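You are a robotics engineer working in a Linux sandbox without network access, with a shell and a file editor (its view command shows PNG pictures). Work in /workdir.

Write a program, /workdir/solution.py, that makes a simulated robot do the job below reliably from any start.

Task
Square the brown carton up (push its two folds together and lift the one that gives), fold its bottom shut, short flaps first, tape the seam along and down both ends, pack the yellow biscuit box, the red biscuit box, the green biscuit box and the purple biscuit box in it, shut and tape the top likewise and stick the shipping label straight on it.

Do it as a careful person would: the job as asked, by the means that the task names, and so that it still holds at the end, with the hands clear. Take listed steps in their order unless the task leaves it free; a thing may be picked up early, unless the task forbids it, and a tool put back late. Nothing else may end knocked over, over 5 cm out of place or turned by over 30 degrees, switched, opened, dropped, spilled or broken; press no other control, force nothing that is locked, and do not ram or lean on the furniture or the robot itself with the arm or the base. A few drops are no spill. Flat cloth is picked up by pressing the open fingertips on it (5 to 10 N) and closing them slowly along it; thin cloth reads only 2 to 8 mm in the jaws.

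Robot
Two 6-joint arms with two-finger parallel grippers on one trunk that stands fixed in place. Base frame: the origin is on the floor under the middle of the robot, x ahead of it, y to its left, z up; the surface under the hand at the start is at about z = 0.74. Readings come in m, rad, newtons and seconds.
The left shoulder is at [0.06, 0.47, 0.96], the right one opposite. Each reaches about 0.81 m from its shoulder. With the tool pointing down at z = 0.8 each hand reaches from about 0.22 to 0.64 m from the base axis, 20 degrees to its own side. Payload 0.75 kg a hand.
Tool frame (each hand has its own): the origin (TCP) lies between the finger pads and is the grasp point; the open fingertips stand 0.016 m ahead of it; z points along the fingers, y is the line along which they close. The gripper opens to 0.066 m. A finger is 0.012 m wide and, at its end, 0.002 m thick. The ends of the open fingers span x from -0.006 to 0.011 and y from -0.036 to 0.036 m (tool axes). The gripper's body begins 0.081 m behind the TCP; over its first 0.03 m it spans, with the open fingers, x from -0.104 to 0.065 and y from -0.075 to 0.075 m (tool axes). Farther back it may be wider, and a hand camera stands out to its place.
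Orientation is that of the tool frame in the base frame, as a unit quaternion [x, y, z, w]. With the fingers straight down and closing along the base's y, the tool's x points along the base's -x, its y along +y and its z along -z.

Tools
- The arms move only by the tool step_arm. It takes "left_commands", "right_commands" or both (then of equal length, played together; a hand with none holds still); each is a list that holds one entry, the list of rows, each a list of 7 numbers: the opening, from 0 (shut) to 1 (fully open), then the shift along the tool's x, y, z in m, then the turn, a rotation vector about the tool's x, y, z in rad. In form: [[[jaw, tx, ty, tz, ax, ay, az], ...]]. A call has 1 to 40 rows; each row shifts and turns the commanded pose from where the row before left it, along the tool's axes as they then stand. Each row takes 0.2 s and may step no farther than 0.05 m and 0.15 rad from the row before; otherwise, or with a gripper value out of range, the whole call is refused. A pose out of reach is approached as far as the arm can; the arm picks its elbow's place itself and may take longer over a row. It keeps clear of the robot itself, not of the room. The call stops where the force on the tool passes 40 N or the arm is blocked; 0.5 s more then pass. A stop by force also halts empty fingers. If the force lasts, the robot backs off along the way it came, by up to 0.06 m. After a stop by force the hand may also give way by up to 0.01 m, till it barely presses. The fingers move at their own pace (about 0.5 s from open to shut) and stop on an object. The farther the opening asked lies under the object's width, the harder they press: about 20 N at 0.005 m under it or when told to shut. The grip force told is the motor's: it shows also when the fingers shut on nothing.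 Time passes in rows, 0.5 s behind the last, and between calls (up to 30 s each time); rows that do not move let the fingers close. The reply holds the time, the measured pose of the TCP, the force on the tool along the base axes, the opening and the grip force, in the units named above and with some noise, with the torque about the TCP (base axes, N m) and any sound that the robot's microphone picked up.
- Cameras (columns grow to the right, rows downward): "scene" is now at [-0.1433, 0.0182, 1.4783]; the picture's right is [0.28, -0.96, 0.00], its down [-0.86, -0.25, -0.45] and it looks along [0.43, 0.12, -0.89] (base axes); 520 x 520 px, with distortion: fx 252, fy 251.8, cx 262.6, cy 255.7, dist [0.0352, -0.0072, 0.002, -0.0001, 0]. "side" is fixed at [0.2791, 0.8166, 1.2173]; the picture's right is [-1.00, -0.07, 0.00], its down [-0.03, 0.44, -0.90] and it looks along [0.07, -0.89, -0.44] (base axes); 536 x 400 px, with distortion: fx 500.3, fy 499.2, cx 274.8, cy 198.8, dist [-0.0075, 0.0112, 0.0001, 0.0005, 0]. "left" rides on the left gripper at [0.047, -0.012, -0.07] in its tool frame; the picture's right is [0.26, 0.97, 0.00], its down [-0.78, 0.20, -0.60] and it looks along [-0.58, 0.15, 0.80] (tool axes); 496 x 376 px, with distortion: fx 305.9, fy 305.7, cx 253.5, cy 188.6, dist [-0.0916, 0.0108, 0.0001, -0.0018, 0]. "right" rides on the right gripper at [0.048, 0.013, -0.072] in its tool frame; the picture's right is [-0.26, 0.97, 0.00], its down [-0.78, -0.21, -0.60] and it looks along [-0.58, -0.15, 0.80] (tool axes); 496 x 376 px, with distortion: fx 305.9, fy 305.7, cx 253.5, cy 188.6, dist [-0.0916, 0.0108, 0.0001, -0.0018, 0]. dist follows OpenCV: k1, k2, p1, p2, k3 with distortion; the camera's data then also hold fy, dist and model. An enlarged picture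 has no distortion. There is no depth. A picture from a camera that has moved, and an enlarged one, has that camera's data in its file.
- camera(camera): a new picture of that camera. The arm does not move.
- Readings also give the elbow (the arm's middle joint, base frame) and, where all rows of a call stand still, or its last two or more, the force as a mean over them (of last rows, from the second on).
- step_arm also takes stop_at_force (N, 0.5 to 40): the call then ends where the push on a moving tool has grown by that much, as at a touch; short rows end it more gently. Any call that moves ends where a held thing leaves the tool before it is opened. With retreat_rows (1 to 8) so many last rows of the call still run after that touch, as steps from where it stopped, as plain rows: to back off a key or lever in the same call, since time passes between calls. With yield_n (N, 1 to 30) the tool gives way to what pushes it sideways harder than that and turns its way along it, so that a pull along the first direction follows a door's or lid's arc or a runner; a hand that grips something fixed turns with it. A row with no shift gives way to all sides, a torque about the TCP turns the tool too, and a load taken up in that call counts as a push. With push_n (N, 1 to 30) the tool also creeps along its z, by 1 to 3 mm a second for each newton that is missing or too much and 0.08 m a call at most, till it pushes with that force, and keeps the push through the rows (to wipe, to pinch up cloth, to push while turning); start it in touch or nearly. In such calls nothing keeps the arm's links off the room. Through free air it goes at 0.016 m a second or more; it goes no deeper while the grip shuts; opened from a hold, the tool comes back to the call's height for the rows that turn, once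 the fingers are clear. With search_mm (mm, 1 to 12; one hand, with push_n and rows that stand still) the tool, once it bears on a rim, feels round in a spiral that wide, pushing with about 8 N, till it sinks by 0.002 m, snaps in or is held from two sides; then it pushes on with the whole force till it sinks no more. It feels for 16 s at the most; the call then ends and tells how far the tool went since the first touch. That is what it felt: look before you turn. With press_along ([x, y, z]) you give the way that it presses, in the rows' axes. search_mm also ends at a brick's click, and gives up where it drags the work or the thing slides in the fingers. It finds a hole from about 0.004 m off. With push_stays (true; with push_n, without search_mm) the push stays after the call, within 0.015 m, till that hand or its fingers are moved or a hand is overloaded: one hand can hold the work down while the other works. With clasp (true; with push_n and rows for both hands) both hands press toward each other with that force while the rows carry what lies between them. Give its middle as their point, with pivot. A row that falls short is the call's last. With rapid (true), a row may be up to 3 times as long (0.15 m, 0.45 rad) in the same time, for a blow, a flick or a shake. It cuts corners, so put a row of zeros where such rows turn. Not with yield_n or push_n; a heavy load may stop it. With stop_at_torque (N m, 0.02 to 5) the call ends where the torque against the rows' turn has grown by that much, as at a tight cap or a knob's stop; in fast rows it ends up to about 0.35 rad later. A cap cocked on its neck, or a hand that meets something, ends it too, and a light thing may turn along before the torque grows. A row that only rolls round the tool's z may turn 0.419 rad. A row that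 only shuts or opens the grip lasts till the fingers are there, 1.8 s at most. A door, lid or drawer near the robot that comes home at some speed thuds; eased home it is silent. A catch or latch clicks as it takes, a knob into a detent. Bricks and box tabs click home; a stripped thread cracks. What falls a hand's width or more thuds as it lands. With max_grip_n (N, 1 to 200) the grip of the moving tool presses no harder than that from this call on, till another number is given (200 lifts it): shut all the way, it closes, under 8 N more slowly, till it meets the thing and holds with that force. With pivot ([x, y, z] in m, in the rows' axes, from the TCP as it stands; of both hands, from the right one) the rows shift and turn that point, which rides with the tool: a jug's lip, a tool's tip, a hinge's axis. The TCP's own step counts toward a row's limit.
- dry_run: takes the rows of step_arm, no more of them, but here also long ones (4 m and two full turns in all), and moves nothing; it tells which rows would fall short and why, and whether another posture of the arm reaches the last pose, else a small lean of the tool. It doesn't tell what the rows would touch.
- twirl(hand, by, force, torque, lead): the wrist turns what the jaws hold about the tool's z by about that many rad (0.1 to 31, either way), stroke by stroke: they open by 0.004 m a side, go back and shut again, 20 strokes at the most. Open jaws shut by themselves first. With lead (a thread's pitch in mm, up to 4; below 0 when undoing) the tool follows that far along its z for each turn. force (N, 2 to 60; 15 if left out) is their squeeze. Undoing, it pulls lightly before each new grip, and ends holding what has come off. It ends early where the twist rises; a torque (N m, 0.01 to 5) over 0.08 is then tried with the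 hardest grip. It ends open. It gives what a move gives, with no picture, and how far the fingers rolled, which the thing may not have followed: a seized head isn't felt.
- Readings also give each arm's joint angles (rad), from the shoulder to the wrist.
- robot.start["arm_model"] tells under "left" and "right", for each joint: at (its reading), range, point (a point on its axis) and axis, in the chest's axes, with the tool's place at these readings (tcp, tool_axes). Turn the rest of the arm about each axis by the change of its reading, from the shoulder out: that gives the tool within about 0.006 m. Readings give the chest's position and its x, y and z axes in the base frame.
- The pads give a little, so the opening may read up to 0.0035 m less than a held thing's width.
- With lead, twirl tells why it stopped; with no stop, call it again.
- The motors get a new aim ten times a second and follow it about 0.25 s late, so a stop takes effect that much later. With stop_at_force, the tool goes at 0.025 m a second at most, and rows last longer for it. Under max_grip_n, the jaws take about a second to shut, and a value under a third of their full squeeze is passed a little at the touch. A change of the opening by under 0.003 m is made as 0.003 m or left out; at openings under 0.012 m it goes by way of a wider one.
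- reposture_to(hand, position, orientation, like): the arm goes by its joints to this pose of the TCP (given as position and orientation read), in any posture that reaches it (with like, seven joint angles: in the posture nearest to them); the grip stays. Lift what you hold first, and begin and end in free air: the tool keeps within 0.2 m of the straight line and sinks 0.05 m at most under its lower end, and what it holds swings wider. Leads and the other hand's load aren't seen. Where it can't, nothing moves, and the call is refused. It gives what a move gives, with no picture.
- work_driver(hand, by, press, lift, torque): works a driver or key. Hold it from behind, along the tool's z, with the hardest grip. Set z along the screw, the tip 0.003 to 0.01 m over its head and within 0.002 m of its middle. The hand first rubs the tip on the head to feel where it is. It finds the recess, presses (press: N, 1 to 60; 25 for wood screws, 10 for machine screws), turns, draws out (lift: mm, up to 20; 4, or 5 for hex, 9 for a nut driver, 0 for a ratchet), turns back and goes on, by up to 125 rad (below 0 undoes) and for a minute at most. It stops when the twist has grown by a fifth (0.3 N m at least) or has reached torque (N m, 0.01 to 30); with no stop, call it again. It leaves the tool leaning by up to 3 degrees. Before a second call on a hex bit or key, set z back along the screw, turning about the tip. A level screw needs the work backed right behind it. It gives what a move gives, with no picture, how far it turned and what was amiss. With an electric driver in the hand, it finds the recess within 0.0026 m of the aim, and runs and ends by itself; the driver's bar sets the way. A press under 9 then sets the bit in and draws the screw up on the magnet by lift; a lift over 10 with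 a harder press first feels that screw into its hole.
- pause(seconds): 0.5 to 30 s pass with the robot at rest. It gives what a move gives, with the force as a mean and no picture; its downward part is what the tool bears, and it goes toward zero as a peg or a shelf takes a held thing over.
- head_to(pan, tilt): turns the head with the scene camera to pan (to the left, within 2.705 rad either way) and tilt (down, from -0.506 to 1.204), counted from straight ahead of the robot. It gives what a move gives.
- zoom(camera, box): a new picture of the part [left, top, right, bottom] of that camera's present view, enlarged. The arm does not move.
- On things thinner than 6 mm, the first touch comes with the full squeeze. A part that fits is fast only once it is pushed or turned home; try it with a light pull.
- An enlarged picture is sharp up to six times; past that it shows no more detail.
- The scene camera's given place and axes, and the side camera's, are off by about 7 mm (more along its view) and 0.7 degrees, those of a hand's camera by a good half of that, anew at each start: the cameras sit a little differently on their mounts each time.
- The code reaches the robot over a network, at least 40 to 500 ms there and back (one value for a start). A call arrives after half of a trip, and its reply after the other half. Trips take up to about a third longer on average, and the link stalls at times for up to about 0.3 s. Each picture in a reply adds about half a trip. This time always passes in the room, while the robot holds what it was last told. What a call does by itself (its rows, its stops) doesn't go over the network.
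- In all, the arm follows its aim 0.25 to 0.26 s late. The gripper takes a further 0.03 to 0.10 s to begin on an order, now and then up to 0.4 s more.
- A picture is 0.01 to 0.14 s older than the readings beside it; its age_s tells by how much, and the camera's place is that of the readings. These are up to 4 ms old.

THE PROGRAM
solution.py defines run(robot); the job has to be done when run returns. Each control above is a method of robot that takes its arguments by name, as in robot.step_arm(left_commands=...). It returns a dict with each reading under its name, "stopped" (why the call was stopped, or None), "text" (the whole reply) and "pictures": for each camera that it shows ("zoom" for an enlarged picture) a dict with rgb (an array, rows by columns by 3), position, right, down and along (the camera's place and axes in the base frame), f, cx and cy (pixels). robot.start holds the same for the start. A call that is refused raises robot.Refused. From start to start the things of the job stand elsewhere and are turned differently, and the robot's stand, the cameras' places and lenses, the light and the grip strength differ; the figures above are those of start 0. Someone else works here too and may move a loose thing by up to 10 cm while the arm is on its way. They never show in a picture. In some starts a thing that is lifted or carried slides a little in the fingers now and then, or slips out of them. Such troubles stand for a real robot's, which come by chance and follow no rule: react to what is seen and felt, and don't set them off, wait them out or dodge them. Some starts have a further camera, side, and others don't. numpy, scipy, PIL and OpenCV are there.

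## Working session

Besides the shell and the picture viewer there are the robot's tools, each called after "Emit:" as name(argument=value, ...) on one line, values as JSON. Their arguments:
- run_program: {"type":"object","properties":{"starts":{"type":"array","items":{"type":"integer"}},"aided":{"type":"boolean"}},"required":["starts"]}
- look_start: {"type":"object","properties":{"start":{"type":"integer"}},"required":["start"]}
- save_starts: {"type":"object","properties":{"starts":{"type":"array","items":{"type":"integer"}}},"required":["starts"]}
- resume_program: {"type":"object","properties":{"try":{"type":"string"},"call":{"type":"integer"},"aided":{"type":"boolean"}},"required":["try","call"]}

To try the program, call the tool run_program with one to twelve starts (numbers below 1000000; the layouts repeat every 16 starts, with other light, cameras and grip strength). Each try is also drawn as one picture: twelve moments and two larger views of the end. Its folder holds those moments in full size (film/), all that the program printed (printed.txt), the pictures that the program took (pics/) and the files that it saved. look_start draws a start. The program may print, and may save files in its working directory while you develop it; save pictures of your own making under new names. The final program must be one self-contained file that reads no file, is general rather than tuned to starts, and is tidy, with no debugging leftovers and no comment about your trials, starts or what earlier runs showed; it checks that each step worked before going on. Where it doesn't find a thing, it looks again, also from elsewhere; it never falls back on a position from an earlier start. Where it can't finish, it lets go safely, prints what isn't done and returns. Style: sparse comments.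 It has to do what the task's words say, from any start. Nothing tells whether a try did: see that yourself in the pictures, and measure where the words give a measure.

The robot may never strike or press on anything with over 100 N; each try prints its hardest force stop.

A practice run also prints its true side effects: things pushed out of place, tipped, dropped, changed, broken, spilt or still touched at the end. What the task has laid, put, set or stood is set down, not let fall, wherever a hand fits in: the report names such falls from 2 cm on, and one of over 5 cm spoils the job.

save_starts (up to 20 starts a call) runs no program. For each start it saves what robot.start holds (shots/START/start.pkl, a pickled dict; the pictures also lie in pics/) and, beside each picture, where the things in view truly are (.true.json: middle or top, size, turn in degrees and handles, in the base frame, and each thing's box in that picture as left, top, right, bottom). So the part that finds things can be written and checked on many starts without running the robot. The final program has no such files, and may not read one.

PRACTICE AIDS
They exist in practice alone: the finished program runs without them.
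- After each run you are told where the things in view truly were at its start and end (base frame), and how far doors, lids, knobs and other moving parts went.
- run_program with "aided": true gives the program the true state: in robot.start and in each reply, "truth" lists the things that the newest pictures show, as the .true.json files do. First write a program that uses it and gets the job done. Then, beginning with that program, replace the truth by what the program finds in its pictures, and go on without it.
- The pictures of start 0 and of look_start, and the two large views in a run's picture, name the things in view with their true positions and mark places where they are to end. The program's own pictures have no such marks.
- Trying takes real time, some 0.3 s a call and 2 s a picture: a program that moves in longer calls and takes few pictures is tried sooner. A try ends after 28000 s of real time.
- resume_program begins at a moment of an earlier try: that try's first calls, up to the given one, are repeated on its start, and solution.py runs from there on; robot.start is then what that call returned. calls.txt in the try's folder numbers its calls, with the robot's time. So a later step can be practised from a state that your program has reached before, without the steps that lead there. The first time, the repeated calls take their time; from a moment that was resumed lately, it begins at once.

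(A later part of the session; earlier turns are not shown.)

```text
truly, at the start (base frame, m): brown carton middle [0.316, -0.116, 0.742], turned -103.0 degrees; yellow biscuit box middle [0.323, 0.062, 0.756], turned -27.0 degrees; brown carton inside top [0.278, -0.107, 0.811], turned -103.0 degrees; red biscuit box middle [0.526, -0.102, 0.756], turned -23.0 degrees; green biscuit box middle [0.531, -0.201, 0.756], turned -23.0 degrees; purple biscuit box middle [0.451, -0.306, 0.756], turned 47.0 degrees; shipping label middle [0.483, 0.1, 0.815], turned -83.0 degrees; brown carton back top flap middle [0.363, -0.266, 0.75], turned to 0.0 degrees (shut 90.0, open 0.0); red tape gun middle [0.353, -0.439, 0.769], turned 1.0 degrees; brown carton left wall middle [0.324, -0.084, 0.748], turned to 2.0 degrees (shut 90.0, open 0.0); label feeder middle [0.521, 0.105, 0.777], turned -83.0 degrees; brown carton back wall middle [0.285, -0.247, 0.75], turned to 178.0 degrees (shut 90.0, open 0.0); brown carton left bottom flap middle [0.249, -0.067, 0.748], turned to 0.0 degrees (shut 90.0, open 0.0); brown carton left top flap middle [0.398, -0.102, 0.748], turned to 0.0 degrees (shut 90.0, open 0.0); brown carton front bottom flap middle [0.238, -0.098, 0.742], turned to 0.0 degrees (shut 90.0, open 0.0); brown carton front top flap middle [0.394, -0.135, 0.742], turned to 0.0 degrees (shut 90.0, open 0.0)
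truly, at the end (base frame, m): brown carton middle [0.433, 0.001, 0.787], turned -63.0 degrees; yellow biscuit box middle [0.358, 0.041, 0.764], turned -151.0 degrees; brown carton inside top [0.371, -0.03, 0.748], turned -63.0 degrees; red biscuit box middle [0.384, -0.014, 0.76], turned 26.0 degrees; green biscuit box middle [0.41, -0.075, 0.764], turned -162.0 degrees; purple biscuit box middle [0.383, -0.023, 0.793], turned 26.0 degrees; shipping label middle [0.403, -0.013, 0.835], turned -152.0 degrees; tiffin handle middle [0.32, 0.495, 0.769], turned -90.0 degrees; black thumb nut middle [0.25, 0.463, 0.749], turned -90.0 degrees; red tape gun middle [0.349, -0.439, 0.769], turned -15.0 degrees; cashew cookie middle [0.283, 0.353, 0.759], turned -90.0 degrees; baked pineapple tart middle [0.341, 0.353, 0.759], turned 51.0 degrees; yellow tiffin tier middle [0.295, 0.65, 0.755], turned 0.0 degrees; tiffin carrier base middle [0.44, 0.5, 0.803], turned -90.0 degrees; chocolate tart middle [0.399, 0.353, 0.759], turned 4.0 degrees; baked pineapple tart middle [0.283, 0.295, 0.759], turned 4.0 degrees
truly, parts that move: brown carton back top flap turns from 90 (shut) to 0 (open) degrees: 0 at the start, -1.5 to 90.4 on the way, 90.2 at the end; brown carton left wall turns from 90 (shut) to 0 (open) degrees: 2 at the start, 2 to 135 on the way, 90.6 at the end; brown carton back wall turns from 90 (shut) to 0 (open) degrees: 178 at the start, 45 to 178 on the way, 89.4 at the end; brown carton left bottom flap turns from 90 (shut) to 0 (open) degrees: 0 at the start, 0 to 141.9 on the way, 89.7 at the end; brown carton left top flap turns from 90 (shut) to 0 (open) degrees: 0 at the start, -0.8 to 134.7 on the way, 89.8 at the end; brown carton front bottom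 flap turns from 90 (shut) to 0 (open) degrees: 0 at the start, -2 to 90.5 on the way, 90 at the end; brown carton front top flap turns from 90 (shut) to 0 (open) degrees: 0 at the start, -74.6 to 90.4 on the way, 90.2 at the end; brown carton back bottom flap turns from 90 (shut) to 0 (open) degrees: 0 at the start, 0 to 90.5 on the way, 90 at the end
While squaring the carton: the purple box has been moved.
Done.

start 124: the program ran to its end; ended at 1670 s after 864 calls; force stops 0; side effects: none; picture: runs/141_start124/film.png
truly, at the start (base frame, m): yellow biscuit box middle [0.565, 0.163, 0.756], turned 2.0 degrees; brown carton inside top [0.34, 0.102, 0.811], turned -90.0 degrees; red biscuit box middle [0.565, 0.079, 0.756], turned -1.0 degrees; green biscuit box middle [0.565, -0.005, 0.756], turned 1.0 degrees; purple biscuit box middle [0.552, -0.08, 0.756], turned 15.0 degrees; shipping label middle [0.483, 0.3, 0.815], turned -90.0 degrees; label feeder middle [0.521, 0.3, 0.777], turned -90.0 degrees; cashew cookie middle [0.449, 0.437, 0.759], turned 51.0 degrees; brown carton right bottom flap middle [0.304, -0.065, 0.744], turned to -0.0 degrees (shut 90.0, open 0.0); brown carton back bottom flap middle [0.3, -0.032, 0.75], turned to 0.0 degrees (shut 90.0, open 0.0); brown carton right wall middle [0.38, -0.065, 0.744], turned to 2.0 degrees (shut 90.0, open 0.0); brown carton back wall middle [0.38, -0.032, 0.75], turned to 178.0 degrees (shut 90.0, open 0.0); baked pineapple tart middle [0.507, 0.437, 0.759], turned -43.0 degrees; cashew cookie middle [0.391, 0.437, 0.759], turned 4.0 degrees; chocolate tart middle [0.449, 0.495, 0.759], turned 51.0 degrees; cashew cookie middle [0.507, 0.495, 0.759], turned -43.0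 degrees
truly, at the end (base frame, m): brown carton middle [0.431, 0.005, 0.787], turned -62.0 degrees; yellow biscuit box middle [0.353, 0.045, 0.764], turned 27.0 degrees; brown carton inside top [0.37, -0.028, 0.748], turned -62.0 degrees; red biscuit box middle [0.378, -0.01, 0.762], turned 28.0 degrees; green biscuit box middle [0.414, -0.067, 0.764], turned 25.0 degrees; purple biscuit box middle [0.386, -0.024, 0.794], turned 28.0 degrees; shipping label middle [0.344, -0.045, 0.835], turned -151.0 degrees; baked pineapple tart middle [0.333, 0.495, 0.759], turned 4.0 degrees; cashew cookie middle [0.333, 0.553, 0.759], turned -90.0 degrees; chocolate tart middle [0.333, 0.437, 0.759], turned -90.0 degrees; chocolate tart middle [0.391, 0.495, 0.759], turned -43.0 degrees; baked pineapple tart middle [0.391, 0.553, 0.759], turned 51.0 degrees; cashew cookie middle [0.391, 0.437, 0.759], turned 4.0 degrees; tart board middle [0.42, 0.495, 0.744], turned -90.0 degrees; black thumb nut middle [0.3, 0.663, 0.749], turned -90.0 degrees; chocolate tart middle [0.449, 0.495, 0.759], turned 51.0 degrees
truly, parts that move: brown carton right bottom flap turns from 90 (shut) to 0 (open) degrees: -0 at the start, -0 to 141.8 on the way, 89.7 at the end; brown carton back bottom flap turns from 90 (shut) to 0 (open) degrees: 0 at the start, -0.5 to 90.6 on the way, 90 at the end; brown carton right wall turns from 90 (shut) to 0 (open) degrees: 2 at the start, 2 to 135 on the way, 90.1 at the end; brown carton back wall turns from 90 (shut) to 0 (open) degrees: 178 at the start, 45 to 178 on the way, 89.9 at the end; brown carton right top flap turns from 90 (shut) to 0 (open) degrees: -0 at the start, -0.2 to 134.6 on the way, 90 at the end; brown carton back top flap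 turns from 90 (shut) to 0 (open) degrees: 0 at the start, -0.3 to 90.4 on the way, 90.4 at the end; brown carton left wall turns from 90 (shut) to 0 (open) degrees: 2 at the start, 2 to 135 on the way, 90.1 at the end; brown carton left top flap turns from 90 (shut) to 0 (open) degrees: 0 at the start, -0.7 to 134.6 on the way, 90 at the end
While packing the boxes: the yellow box has been moved.
While packing the boxes: the left hand fell short.
While packing the boxes: stopped in row 7 (left hand): the held thing left the tool; the commanded pose is now the measured one.
Done.

start 125: the program ran to its end; ended at 1617 s after 843 calls; force stops 0; side effects: none; picture: runs/141_start125/film.png
truly, at the start (base frame, m): brown carton middle [0.386, -0.029, 0.742], turned -95.0 degrees; yellow biscuit box middle [0.396, 0.13, 0.756], turned -12.0 degrees; brown carton inside top [0.347, -0.025, 0.811], turned -95.0 degrees; red biscuit box middle [0.569, -0.09, 0.756], turned -87.0 degrees; green biscuit box middle [0.568, -0.182, 0.756], turned -11.0 degrees; purple biscuit box middle [0.569, -0.263, 0.756], turned -7.0 degrees; shipping label middle [0.521, 0.156, 0.815], turned -126.0 degrees; brown carton left bottom flap middle [0.313, 0.01, 0.748], turned to 0.0 degrees (shut 90.0, open 0.0); chocolate tart middle [0.333, 0.287, 0.759], turned -90.0 degrees; brown carton left wall middle [0.389, 0.004, 0.748], turned to 2.0 degrees (shut 90.0, open 0.0); cashew cookie middle [0.391, 0.287, 0.759], turned 4.0 degrees; brown carton front bottom flap middle [0.306, -0.022, 0.742], turned to 0.0 degrees (shut 90.0, open 0.0); brown carton back bottom flap middle [0.296, -0.157, 0.75], turned to 0.0 degrees (shut 90.0, open 0.0); cashew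 cookie middle [0.449, 0.287, 0.759], turned 51.0 degrees; brown carton back wall middle [0.375, -0.163, 0.75], turned to 178.0 degrees (shut 90.0, open 0.0); label feeder middle [0.551, 0.134, 0.777], turned -126.0 degrees
truly, at the end (base frame, m): brown carton middle [0.43, 0.003, 0.787], turned -62.0 degrees; yellow biscuit box middle [0.35, 0.04, 0.764], turned 31.0 degrees; brown carton inside top [0.368, -0.03, 0.748], turned -62.0 degrees; red biscuit box middle [0.379, -0.015, 0.76], turned -151.0 degrees; green biscuit box middle [0.413, -0.075, 0.764], turned 21.0 degrees; purple biscuit box middle [0.38, -0.026, 0.793], turned 26.0 degrees; shipping label middle [0.339, -0.044, 0.835], turned -151.0 degrees; tiffin handle middle [0.37, 0.545, 0.769], turned -90.0 degrees; black thumb nut middle [0.3, 0.513, 0.749], turned -90.0 degrees; cashew cookie middle [0.333, 0.403, 0.759], turned -90.0 degrees; baked pineapple tart middle [0.391, 0.403, 0.759], turned 51.0 degrees; baked pineapple tart middle [0.333, 0.345, 0.759], turned 4.0 degrees; chocolate tart middle [0.391, 0.345, 0.759], turned -43.0 degrees; chocolate tart middle [0.449, 0.403, 0.759], turned 4.0 degrees; chocolate tart middle [0.333, 0.287, 0.759], turned -90.0 degrees; red tape gun middle [0.435, -0.373, 0.769], turned -6.0 degrees
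truly, parts that move: brown carton left bottom flap turns from 90 (shut) to 0 (open) degrees: 0 at the start, -0.1 to 142.2 on the way, 89.7 at the end; brown carton left wall turns from 90 (shut) to 0 (open) degrees: 2 at the start, 2 to 135 on the way, 90.3 at the end; brown carton front bottom flap turns from 90 (shut) to 0 (open) degrees: 0 at the start, -2.4 to 90.6 on the way, 90 at the end; brown carton back bottom flap turns from 90 (shut) to 0 (open) degrees: 0 at the start, -0.7 to 90.5 on the way, 90 at the end; brown carton back wall turns from 90 (shut) to 0 (open) degrees: 178 at the start, 45 to 178 on the way, 89.7 at the end; brown carton back top flap turns from 90 (shut) to 0 (open) degrees: 0 at the start, -1.4 to 90.5 on the way, 90.3 at the end; brown carton left top flap turns from 90 (shut) to 0 (open) degrees: 0 at the start, -0.7 to 134.7 on the way, 90 at the end; brown carton front top flap turns from 90 (shut) to 0 (open) degrees: 0 at the start, -75 to 90.5 on the way, 89.9 at the end
While squaring the carton: the yellow box has been moved.
Done.

start 126: the program ran to its end; ended at 1727 s after 841 calls; force stops 0; side effects: none; picture: runs/141_start126/film.png
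truly, at the start (base frame, m): brown carton middle [0.352, 0.121, 0.742], turned -85.0 degrees; yellow biscuit box middle [0.601, 0.156, 0.756], turned -3.0 degrees; brown carton inside top [0.312, 0.117, 0.811], turned -85.0 degrees; red biscuit box middle [0.565, 0.079, 0.756], turned -1.0 degrees; green biscuit box middle [0.576, -0.008, 0.756], turned 27.0 degrees; purple biscuit box middle [0.583, -0.091, 0.756], turned -177.0 degrees; shipping label middle [0.535, 0.296, 0.815], turned -99.0 degrees; brown carton back bottom flap middle [0.284, -0.021, 0.75], turned to 0.0 degrees (shut 90.0, open 0.0); brown carton back wall middle [0.364, -0.013, 0.75], turned to 178.0 degrees (shut 90.0, open 0.0); brown carton left wall middle [0.349, 0.154, 0.748], turned to 2.0 degrees (shut 90.0, open 0.0); brown carton left top flap middle [0.424, 0.161, 0.748], turned to 0.0 degrees (shut 90.0, open 0.0); brown carton left bottom flap middle [0.273, 0.146, 0.748], turned to 0.0 degrees (shut 90.0, open 0.0); brown carton front top flap middle [0.431, 0.129, 0.742], turned to 0.0 degrees (shut 90.0, open 0.0); brown carton back top flap middle [0.444, -0.006, 0.75], turned to 0.0 degrees (shut 90.0, open 0.0); brown carton front bottom flap middle [0.272, 0.114, 0.742], turned to 0.0 degrees (shut 90.0, open 0.0); label feeder middle [0.572, 0.29, 0.777], turned -99.0 degrees
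truly, at the end (base frame, m): brown carton middle [0.439, 0.008, 0.787], turned -60.0 degrees; yellow biscuit box middle [0.359, 0.037, 0.764], turned 31.0 degrees; brown carton inside top [0.379, -0.027, 0.748], turned -60.0 degrees; red biscuit box middle [0.395, -0.012, 0.76], turned 31.0 degrees; green biscuit box middle [0.429, -0.066, 0.764], turned 20.0 degrees; purple biscuit box middle [0.395, -0.02, 0.793], turned -151.0 degrees; shipping label middle [0.353, -0.043, 0.835], turned -149.0 degrees; baked pineapple tart middle [0.333, 0.495, 0.759], turned 4.0 degrees; cashew cookie middle [0.333, 0.553, 0.759], turned -90.0 degrees; chocolate tart middle [0.333, 0.437, 0.759], turned -90.0 degrees; chocolate tart middle [0.391, 0.495, 0.759], turned -43.0 degrees; baked pineapple tart middle [0.391, 0.553, 0.759], turned 51.0 degrees; cashew cookie middle [0.391, 0.437, 0.759], turned 4.0 degrees; tart board middle [0.42, 0.495, 0.744], turned -90.0 degrees; chocolate tart middle [0.449, 0.495, 0.759], turned 51.0 degrees; black thumb nut middle [0.3, 0.663, 0.749], turned -90.0 degrees
truly, parts that move: brown carton back bottom flap turns from 90 (shut) to 0 (open) degrees: 0 at the start, -1.5 to 90.4 on the way, 90 at the end; brown carton back wall turns from 90 (shut) to 0 (open) degrees: 178 at the start, 45 to 178 on the way, 89.8 at the end; brown carton left wall turns from 90 (shut) to 0 (open) degrees: 2 at the start, 2 to 135 on the way, 90.2 at the end; brown carton left top flap turns from 90 (shut) to 0 (open) degrees: 0 at the start, -0.9 to 134.5 on the way, 90 at the end; brown carton left bottom flap turns from 90 (shut) to 0 (open) degrees: 0 at the start, -0.4 to 142.4 on the way, 89.7 at the end; brown carton front top flap turns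 from 90 (shut) to 0 (open) degrees: 0 at the start, -75.3 to 90.4 on the way, 90 at the end; brown carton back top flap turns from 90 (shut) to 0 (open) degrees: 0 at the start, -1.1 to 90.4 on the way, 90.3 at the end; brown carton front bottom flap turns from 90 (shut) to 0 (open) degrees: 0 at the start, -1.2 to 90.4 on the way, 90 at the end
While packing the boxes: stopped in row 7 (right hand): the held thing left the tool; the commanded pose is now the measured one.
While packing the boxes: the purple box has been moved.
While packing the boxes: the purple box is not in the right hand.
Done.

start 127: the program ran to its end; ended at 1798 s after 838 calls; force stops 0; side effects: none; picture: runs/141_start127/film.png
truly, at the start (base frame, m): brown carton middle [0.287, 0.097, 0.742], turned -64.0 degrees; yellow biscuit box middle [0.284, 0.282, 0.756], turned -77.0 degrees; brown carton inside top [0.251, 0.08, 0.811], turned -64.0 degrees; red biscuit box middle [0.523, 0.06, 0.756], turned 114.0 degrees; green biscuit box middle [0.538, -0.086, 0.756], turned 123.0 degrees; purple biscuit box middle [0.477, 0.183, 0.756], turned 13.0 degrees; shipping label middle [0.493, 0.319, 0.815], turned -92.0 degrees; brown carton back bottom flap middle [0.273, -0.059, 0.75], turned to 0.0 degrees (shut 90.0, open 0.0); brown carton back wall middle [0.345, -0.024, 0.75], turned to 178.0 degrees (shut 90.0, open 0.0); brown carton back top flap middle [0.417, 0.01, 0.75], turned to 0.0 degrees (shut 90.0, open 0.0); cashew cookie middle [0.341, 0.437, 0.759], turned 4.0 degrees; chocolate tart middle [0.283, 0.437, 0.759], turned -90.0 degrees; brown carton left bottom flap middle [0.204, 0.094, 0.748], turned to 0.0 degrees (shut 90.0, open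 0.0); cashew cookie middle [0.399, 0.437, 0.759], turned 51.0 degrees; brown carton left wall middle [0.273, 0.127, 0.748], turned to 2.0 degrees (shut 90.0, open 0.0); red tape gun middle [0.376, -0.229, 0.769], turned 1.0 degrees
truly, at the end (base frame, m): brown carton middle [0.433, 0.005, 0.787], turned -62.0 degrees; yellow biscuit box middle [0.357, 0.042, 0.764], turned -148.0 degrees; brown carton inside top [0.372, -0.028, 0.748], turned -62.0 degrees; red biscuit box middle [0.388, -0.011, 0.76], turned -152.0 degrees; green biscuit box middle [0.419, -0.077, 0.764], turned 25.0 degrees; purple biscuit box middle [0.389, -0.019, 0.793], turned 28.0 degrees; shipping label middle [0.341, -0.043, 0.835], turned -152.0 degrees; baked pineapple tart middle [0.283, 0.495, 0.759], turned 4.0 degrees; cashew cookie middle [0.283, 0.553, 0.759], turned -90.0 degrees; chocolate tart middle [0.283, 0.437, 0.759], turned -90.0 degrees; chocolate tart middle [0.341, 0.495, 0.759], turned -43.0 degrees; baked pineapple tart middle [0.341, 0.553, 0.759], turned 51.0 degrees; cashew cookie middle [0.341, 0.437, 0.759], turned 4.0 degrees; chocolate tart middle [0.399, 0.495, 0.759], turned 51.0 degrees; tart board middle [0.37, 0.495, 0.744], turned -90.0 degrees; chocolate tart middle [0.399, 0.553, 0.759], turned 4.0 degrees
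truly, parts that move: brown carton back bottom flap turns from 90 (shut) to 0 (open) degrees: 0 at the start, -0.2 to 90.5 on the way, 90 at the end; brown carton back wall turns from 90 (shut) to 0 (open) degrees: 178 at the start, 45 to 178 on the way, 89.7 at the end; brown carton back top flap turns from 90 (shut) to 0 (open) degrees: 0 at the start, -1.5 to 90.4 on the way, 90.3 at the end; brown carton left bottom flap turns from 90 (shut) to 0 (open) degrees: 0 at the start, -0.9 to 141.7 on the way, 89.7 at the end; brown carton left wall turns from 90 (shut) to 0 (open) degrees: 2 at the start, 2 to 135 on the way, 90.3 at the end; brown carton left top flap turns from 90 (shut) to 0 (open) degrees: 0 at the start, -1.2 to 134.6 on the way, 90 at the end; brown carton front top flap turns from 90 (shut) to 0 (open) degrees: 0 at the start, -74.6 to 90.4 on the way, 89.8 at the end; brown carton front bottom flap turns from 90 (shut) to 0 (open) degrees: 0 at the start, -1 to 90.5 on the way, 90 at the end
Done.

start 128: the program ran to its end; ended at 2274 s after 1096 calls; force stops 0; side effects: none; picture: runs/141_start128/film.png
truly, at the start (base frame, m): brown carton middle [0.251, 0.016, 0.742], turned -102.0 degrees; yellow biscuit box middle [0.527, 0.162, 0.756], turned 110.0 degrees; brown carton inside top [0.212, 0.024, 0.811], turned -102.0 degrees; red biscuit box middle [0.4, 0.151, 0.756], turned 57.0 degrees; green biscuit box middle [0.523, 0.033, 0.756], turned -115.0 degrees; purple biscuit box middle [0.419, -0.078, 0.756], turned 0.0 degrees; shipping label middle [0.362, 0.313, 0.815], turned -91.0 degrees; brown carton back top flap middle [0.302, -0.133, 0.75], turned to 0.0 degrees (shut 90.0, open 0.0);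 brown carton front top flap middle [0.33, 0.0, 0.742], turned to 0.0 degrees (shut 90.0, open 0.0); brown carton left top flap middle [0.332, 0.032, 0.748], turned to 0.0 degrees (shut 90.0, open 0.0); red tape gun middle [0.368, -0.222, 0.769], turned 7.0 degrees; brown carton back wall middle [0.224, -0.116, 0.75], turned to 178.0 degrees (shut 90.0, open 0.0); brown carton left wall middle [0.258, 0.048, 0.748], turned to 2.0 degrees (shut 90.0, open 0.0); label feeder middle [0.4, 0.312, 0.777], turned -91.0 degrees; brown carton back bottom flap middle [0.146, -0.1, 0.75], turned to 0.0 degrees (shut 90.0, open 0.0); brown carton front bottom flap middle [0.173, 0.032, 0.742], turned to 0.0 degrees (shut 90.0, open 0.0)
truly, at the end (base frame, m): brown carton middle [0.428, 0.004, 0.787], turned -60.0 degrees; yellow biscuit box middle [0.351, 0.039, 0.764], turned -147.0 degrees; brown carton inside top [0.368, -0.03, 0.748], turned -60.0 degrees; red biscuit box middle [0.382, -0.013, 0.76], turned 29.0 degrees; green biscuit box middle [0.417, -0.074, 0.764], turned 25.0 degrees; purple biscuit box middle [0.386, -0.022, 0.793], turned 30.0 degrees; shipping label middle [0.401, -0.008, 0.835], turned -150.0 degrees; chocolate tart middle [0.291, 0.495, 0.759], turned -43.0 degrees; baked pineapple tart middle [0.233, 0.495, 0.759], turned 4.0 degrees; baked pineapple tart middle [0.291, 0.553, 0.759], turned 51.0 degrees; cashew cookie middle [0.233, 0.553, 0.759], turned -90.0 degrees; cashew cookie middle [0.291, 0.437, 0.759], turned 4.0 degrees; chocolate tart middle [0.233, 0.437, 0.759], turned -90.0 degrees; chocolate tart middle [0.349, 0.495, 0.759], turned 51.0 degrees; chocolate tart middle [0.349, 0.553, 0.759], turned 4.0 degrees; cashew cookie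 middle [0.349, 0.437, 0.759], turned 51.0 degrees
truly, parts that move: brown carton back top flap turns from 90 (shut) to 0 (open) degrees: 0 at the start, -0.1 to 90.8 on the way, 90.1 at the end; brown carton front top flap turns from 90 (shut) to 0 (open) degrees: 0 at the start, -74.1 to 90.4 on the way, 90.1 at the end; brown carton left top flap turns from 90 (shut) to 0 (open) degrees: 0 at the start, -1.5 to 134.5 on the way, 89.8 at the end; brown carton back wall turns from 90 (shut) to 0 (open) degrees: 178 at the start, 45 to 178 on the way, 89.7 at the end; brown carton left wall turns from 90 (shut) to 0 (open) degrees: 2 at the start, 2 to 135 on the way, 90.3 at the end; brown carton back bottom flap turns from 90 (shut) to 0 (open) degrees: 0 at the start, 0 to 90.4 on the way, 90 at the end; brown carton front bottom flap turns from 90 (shut) to 0 (open) degrees: 0 at the start, -2 to 90.4 on the way, 90 at the end; brown carton left bottom flap turns from 90 (shut) to 0 (open) degrees: 0 at the start, -1.8 to 142.6 on the way, 89.7 at the end
While taping the top: the tape does not hold the flaps.
Done.

start 129: the program ran to its end; ended at 1576 s after 801 calls; force stops 0; side effects: none; picture: runs/141_start129/film.png
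truly, at the start (base frame, m): yellow biscuit box middle [0.493, 0.064, 0.756], turned -78.0 degrees; brown carton inside top [0.256, -0.019, 0.811], turned -98.0 degrees; red biscuit box middle [0.543, -0.03, 0.756], turned 8.0 degrees; green biscuit box middle [0.464, -0.177, 0.756], turned -4.0 degrees; purple biscuit box middle [0.566, -0.171, 0.756], turned 99.0 degrees; shipping label middle [0.4, 0.187, 0.815], turned -91.0 degrees; label feeder middle [0.438, 0.187, 0.777], turned -91.0 degrees; brown carton left wall middle [0.3, 0.008, 0.748], turned to 2.0 degrees (shut 90.0, open 0.0); brown carton left top flap middle [0.375, -0.002, 0.748], turned to 0.0 degrees (shut 90.0, open 0.0); brown carton left bottom flap middle [0.224, 0.018, 0.748], turned to 0.0 degrees (shut 90.0, open 0.0); brown carton front top flap middle [0.375, -0.035, 0.742], turned to 0.0 degrees (shut 90.0, open 0.0); brown carton back wall middle [0.277, -0.158, 0.75], turned to 178.0 degrees (shut 90.0, open 0.0); brown carton back top flap middle [0.357, -0.169, 0.75], turned to 0.0 degrees (shut 90.0, open 0.0); brown carton right wall middle [0.273, -0.19, 0.744], turned to 2.0 degrees (shut 90.0, open 0.0); brown carton right top flap middle [0.348, -0.2, 0.744], turned to -0.0 degrees (shut 90.0, open 0.0); brown carton back bottom flap middle [0.198, -0.147, 0.75], turned to 0.0 degrees (shut 90.0, open 0.0)
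truly, at the end (base frame, m): brown carton middle [0.427, 0.004, 0.787], turned -61.0 degrees; yellow biscuit box middle [0.349, 0.039, 0.764], turned 29.0 degrees; brown carton inside top [0.367, -0.029, 0.748], turned -61.0 degrees; red biscuit box middle [0.378, -0.013, 0.76], turned 28.0 degrees; green biscuit box middle [0.412, -0.075, 0.764], turned -158.0 degrees; purple biscuit box middle [0.378, -0.022, 0.793], turned 28.0 degrees; shipping label middle [0.338, -0.043, 0.835], turned -151.0 degrees; cashew cookie middle [0.283, 0.453, 0.759], turned -90.0 degrees; tiffin handle middle [0.32, 0.595, 0.769], turned -90.0 degrees; baked pineapple tart middle [0.341, 0.453, 0.759], turned 51.0 degrees; black thumb nut middle [0.25, 0.563, 0.749], turned -90.0 degrees; baked pineapple tart middle [0.283, 0.395, 0.759], turned 4.0 degrees; chocolate tart middle [0.341, 0.395, 0.759], turned -43.0 degrees; chocolate tart middle [0.399, 0.453, 0.759], turned 4.0 degrees; chocolate tart middle [0.283, 0.337, 0.759], turned -90.0 degrees; chocolate tart middle [0.399, 0.395, 0.759], turned 51.0 degrees
truly, parts that move: brown carton left wall turns from 90 (shut) to 0 (open) degrees: 2 at the start, 2 to 135 on the way, 90.4 at the end; brown carton left top flap turns from 90 (shut) to 0 (open) degrees: 0 at the start, -1.3 to 134.7 on the way, 90 at the end; brown carton left bottom flap turns from 90 (shut) to 0 (open) degrees: 0 at the start, -2 to 142.1 on the way, 89.7 at the end; brown carton front top flap turns from 90 (shut) to 0 (open) degrees: 0 at the start, -75.1 to 90.4 on the way, 90 at the end; brown carton back wall turns from 90 (shut) to 0 (open) degrees: 178 at the start, 45 to 178 on the way, 89.6 at the end; brown carton back top flap turns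 from 90 (shut) to 0 (open) degrees: 0 at the start, -0.4 to 90.4 on the way, 90.3 at the end; brown carton right wall turns from 90 (shut) to 0 (open) degrees: 2 at the start, 2 to 135 on the way, 90.4 at the end; brown carton right top flap turns from 90 (shut) to 0 (open) degrees: -0 at the start, -0.6 to 134.6 on the way, 90 at the end
Done.

start 130: the program ran to its end; ended at 1662 s after 832 calls; force stops 0; side effects: none; picture: runs/141_start130/film.png
truly, at the start (base frame, m): brown carton middle [0.364, -0.065, 0.742], turned -101.0 degrees; yellow biscuit box middle [0.561, -0.026, 0.756], turned -134.0 degrees; brown carton inside top [0.325, -0.057, 0.811], turned -101.0 degrees; red biscuit box middle [0.371, 0.125, 0.756], turned -65.0 degrees; green biscuit box middle [0.526, -0.167, 0.756], turned -2.0 degrees; purple biscuit box middle [0.511, -0.259, 0.756], turned 1.0 degrees; shipping label middle [0.496, 0.124, 0.815], turned -85.0 degrees; brown carton back wall middle [0.338, -0.197, 0.75], turned to 178.0 degrees (shut 90.0, open 0.0); brown carton back top flap middle [0.416, -0.213, 0.75], turned to 0.0 degrees (shut 90.0, open 0.0); label feeder middle [0.533, 0.127, 0.777], turned -85.0 degrees; brown carton right wall middle [0.331, -0.229, 0.744], turned to 2.0 degrees (shut 90.0, open 0.0); brown carton right top flap middle [0.406, -0.244, 0.744], turned to -0.0 degrees (shut 90.0, open 0.0); cashew cookie middle [0.399, 0.287, 0.759], turned 51.0 degrees; brown carton back bottom flap middle [0.259, -0.181, 0.75], turned to 0.0 degrees (shut 90.0, open 0.0); cashew cookie middle [0.341, 0.287, 0.759], turned 4.0 degrees; baked pineapple tart middle [0.457, 0.287, 0.759], turned -43.0 degrees
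truly, at the end (base frame, m): brown carton middle [0.431, 0.003, 0.787], turned -62.0 degrees; yellow biscuit box middle [0.348, 0.038, 0.764], turned -150.0 degrees; brown carton inside top [0.37, -0.029, 0.748], turned -62.0 degrees; red biscuit box middle [0.386, -0.012, 0.76], turned -152.0 degrees; green biscuit box middle [0.419, -0.074, 0.764], turned 20.0 degrees; purple biscuit box middle [0.387, -0.021, 0.793], turned 28.0 degrees; shipping label middle [0.342, -0.044, 0.835], turned -152.0 degrees; tiffin handle middle [0.32, 0.545, 0.769], turned -90.0 degrees; black thumb nut middle [0.25, 0.513, 0.749], turned -90.0 degrees; cashew cookie middle [0.283, 0.403, 0.759], turned -90.0 degrees; baked pineapple tart middle [0.341, 0.403, 0.759], turned 51.0 degrees; baked pineapple tart middle [0.283, 0.345, 0.759], turned 4.0 degrees; chocolate tart middle [0.399, 0.403, 0.759], turned 4.0 degrees; chocolate tart middle [0.341, 0.345, 0.759], turned -43.0 degrees; red tape gun middle [0.384, -0.387, 0.769], turned -1.0 degrees; tiffin carrier base middle [0.44, 0.55, 0.803], turned -90.0 degrees
truly, parts that move: brown carton back wall turns from 90 (shut) to 0 (open) degrees: 178 at the start, 45 to 178 on the way, 89.8 at the end; brown carton back top flap turns from 90 (shut) to 0 (open) degrees: 0 at the start, 0 to 90.4 on the way, 90.3 at the end; brown carton right wall turns from 90 (shut) to 0 (open) degrees: 2 at the start, 2 to 135 on the way, 90.2 at the end; brown carton right top flap turns from 90 (shut) to 0 (open) degrees: -0 at the start, -0.3 to 134.6 on the way, 90 at the end; brown carton back bottom flap turns from 90 (shut) to 0 (open) degrees: 0 at the start, -0.3 to 90.6 on the way, 90 at the end; brown carton right bottom flap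 turns from 90 (shut) to 0 (open) degrees: -0 at the start, -0.6 to 142 on the way, 89.7 at the end; brown carton front top flap turns from 90 (shut) to 0 (open) degrees: 0 at the start, -74.3 to 90.4 on the way, 90 at the end; brown carton left wall turns from 90 (shut) to 0 (open) degrees: 2 at the start, 2 to 135 on the way, 90.2 at the end
While packing the boxes: the red box has been moved.
Done.

start 131: the program ran to its end; ended at 1443 s after 740 calls; force stops 0; side effects: none; picture: runs/141_start131/film.png
truly, at the start (base frame, m): brown carton middle [0.33, 0.002, 0.742], turned -90.0 degrees; yellow biscuit box middle [0.529, 0.051, 0.756], turned -179.0 degrees; brown carton inside top [0.29, 0.002, 0.811], turned -90.0 degrees; red biscuit box middle [0.515, -0.021, 0.756], turned -1.0 degrees; green biscuit box middle [0.515, -0.105, 0.756], turned 1.0 degrees; purple biscuit box middle [0.541, -0.204, 0.756], turned 139.0 degrees; shipping label middle [0.433, 0.2, 0.815], turned -90.0 degrees; brown carton back top flap middle [0.41, -0.132, 0.75], turned to 0.0 degrees (shut 90.0, open 0.0); brown carton back wall middle [0.33, -0.132, 0.75], turned to 178.0 degrees (shut 90.0, open 0.0); red tape gun middle [0.383, -0.327, 0.769], turned 0.0 degrees; brown carton back bottom flap middle [0.25, -0.132, 0.75], turned to 0.0 degrees (shut 90.0, open 0.0); brown carton front top flap middle [0.41, 0.002, 0.742], turned to 0.0 degrees (shut 90.0, open 0.0); brown carton left top flap middle [0.406, 0.035, 0.748], turned to 0.0 degrees (shut 90.0, open 0.0); brown carton left wall middle [0.33, 0.035, 0.748], turned to 2.0 degrees (shut 90.0, open 0.0); brown carton front bottom flap middle [0.25, 0.002, 0.742], turned to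 0.0 degrees (shut 90.0, open 0.0); brown carton left bottom flap middle [0.254, 0.035, 0.748], turned to 0.0 degrees (shut 90.0, open 0.0)
truly, at the end (base frame, m): brown carton middle [0.428, 0.002, 0.787], turned -61.0 degrees; yellow biscuit box middle [0.347, 0.031, 0.764], turned -151.0 degrees; brown carton inside top [0.368, -0.032, 0.748], turned -61.0 degrees; red biscuit box middle [0.381, -0.017, 0.76], turned 28.0 degrees; green biscuit box middle [0.415, -0.079, 0.764], turned 21.0 degrees; purple biscuit box middle [0.378, -0.024, 0.793], turned 27.0 degrees; shipping label middle [0.336, -0.047, 0.835], turned -151.0 degrees; cashew cookie middle [0.283, 0.453, 0.759], turned -90.0 degrees; tiffin handle middle [0.32, 0.595, 0.769], turned -90.0 degrees; baked pineapple tart middle [0.341, 0.453, 0.759], turned 51.0 degrees; black thumb nut middle [0.25, 0.563, 0.749], turned -90.0 degrees; baked pineapple tart middle [0.283, 0.395, 0.759], turned 4.0 degrees; chocolate tart middle [0.341, 0.395, 0.759], turned -43.0 degrees; chocolate tart middle [0.399, 0.453, 0.759], turned 4.0 degrees; chocolate tart middle [0.283, 0.337, 0.759], turned -90.0 degrees; chocolate tart middle [0.399, 0.395, 0.759], turned 51.0 degrees
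truly, parts that move: brown carton back top flap turns from 90 (shut) to 0 (open) degrees: 0 at the start, -1.5 to 90.4 on the way, 90.4 at the end; brown carton back wall turns from 90 (shut) to 0 (open) degrees: 178 at the start, 45 to 178 on the way, 89.6 at the end; brown carton back bottom flap turns from 90 (shut) to 0 (open) degrees: 0 at the start, -0.7 to 90.4 on the way, 90 at the end; brown carton front top flap turns from 90 (shut) to 0 (open) degrees: 0 at the start, -74.8 to 90.4 on the way, 90 at the end; brown carton left top flap turns from 90 (shut) to 0 (open) degrees: 0 at the start, -0.2 to 134.5 on the way, 90 at the end; brown carton left wall turns from 90 (shut) to 0 (open) degrees: 2 at the start, 2 to 135 on the way, 90.4 at the end; brown carton front bottom flap turns from 90 (shut) to 0 (open) degrees: 0 at the start, -0.6 to 90.4 on the way, 90 at the end; brown carton left bottom flap turns from 90 (shut) to 0 (open) degrees: 0 at the start, 0 to 142.3 on the way, 89.7 at the end
Done.
```

```bash
cd /workdir && cmp solution.py tmp/final_141.py && echo same && wc solution.py && cat sheet.py && python3 sheet.py 141 && ls -la tmp/m.png
```

```text
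same
  2484  14931 119930 solution.py
# python3 sheet.py RUN [starts]: bottom seam, its ends, top seam, its ends, label -> tmp/m.png
import sys,glob,json,os,numpy as np
from PIL import Image,ImageDraw
run=sys.argv[1]; dirs=sorted(glob.glob(f'/workdir/runs/{run}_start*'),key=lambda d:int(d.split('start')[1]))
if len(sys.argv)>2: dirs=[d for d in dirs if d.split('start')[1] in sys.argv[2:]]
W,H=170,130; rows=[]
for d in dirs:
    fs=sorted(glob.glob(d+'/pics/*.png'),key=lambda f:int(os.path.basename(f).split('_')[0])); row=[]
    for a,b,c in zip(fs,fs[1:],fs[2:]):
        if a.endswith('zoom.png') and b.endswith('left.png') and c.endswith('right.png') and int(os.path.basename(b).split('_')[0])>250: row.append((a,b,c))
    rows.append((d.split('start')[1],[f for t in (row[:1]+row[1:][-1:] if len(row)<3 else [row[-2] if int(os.path.basename(row[-1][0]).split('_')[0])-int(os.path.basename(row[-2][0]).split('_')[0])>250 else row[0],row[-1]]) for f in t]+[fs[-1]],len(row)))
im=Image.new('RGB',(7*W,H*len(rows)))
for r,(s,fs,n) in enumerate(rows):
    for c,f in enumerate(fs):
        p=Image.open(f).convert('RGB'); w,h=p.size
        p=p.crop((0,int(.12*h),w,int(.88*h))) if 'zoom' in f else p.crop((int(.2*w),int(.12*h),int(.8*w),int(.72*h)))
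        im.paste(p.resize((W,H),Image.LANCZOS),(c*W,r*H))
    ImageDraw.Draw(im).text((2,r*H),f'{s} n={n}',fill='yellow')
im.save('/workdir/tmp/m.png')
-rw-r--r-- 1 agent agent 2753394 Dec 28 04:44 tmp/m.png
```

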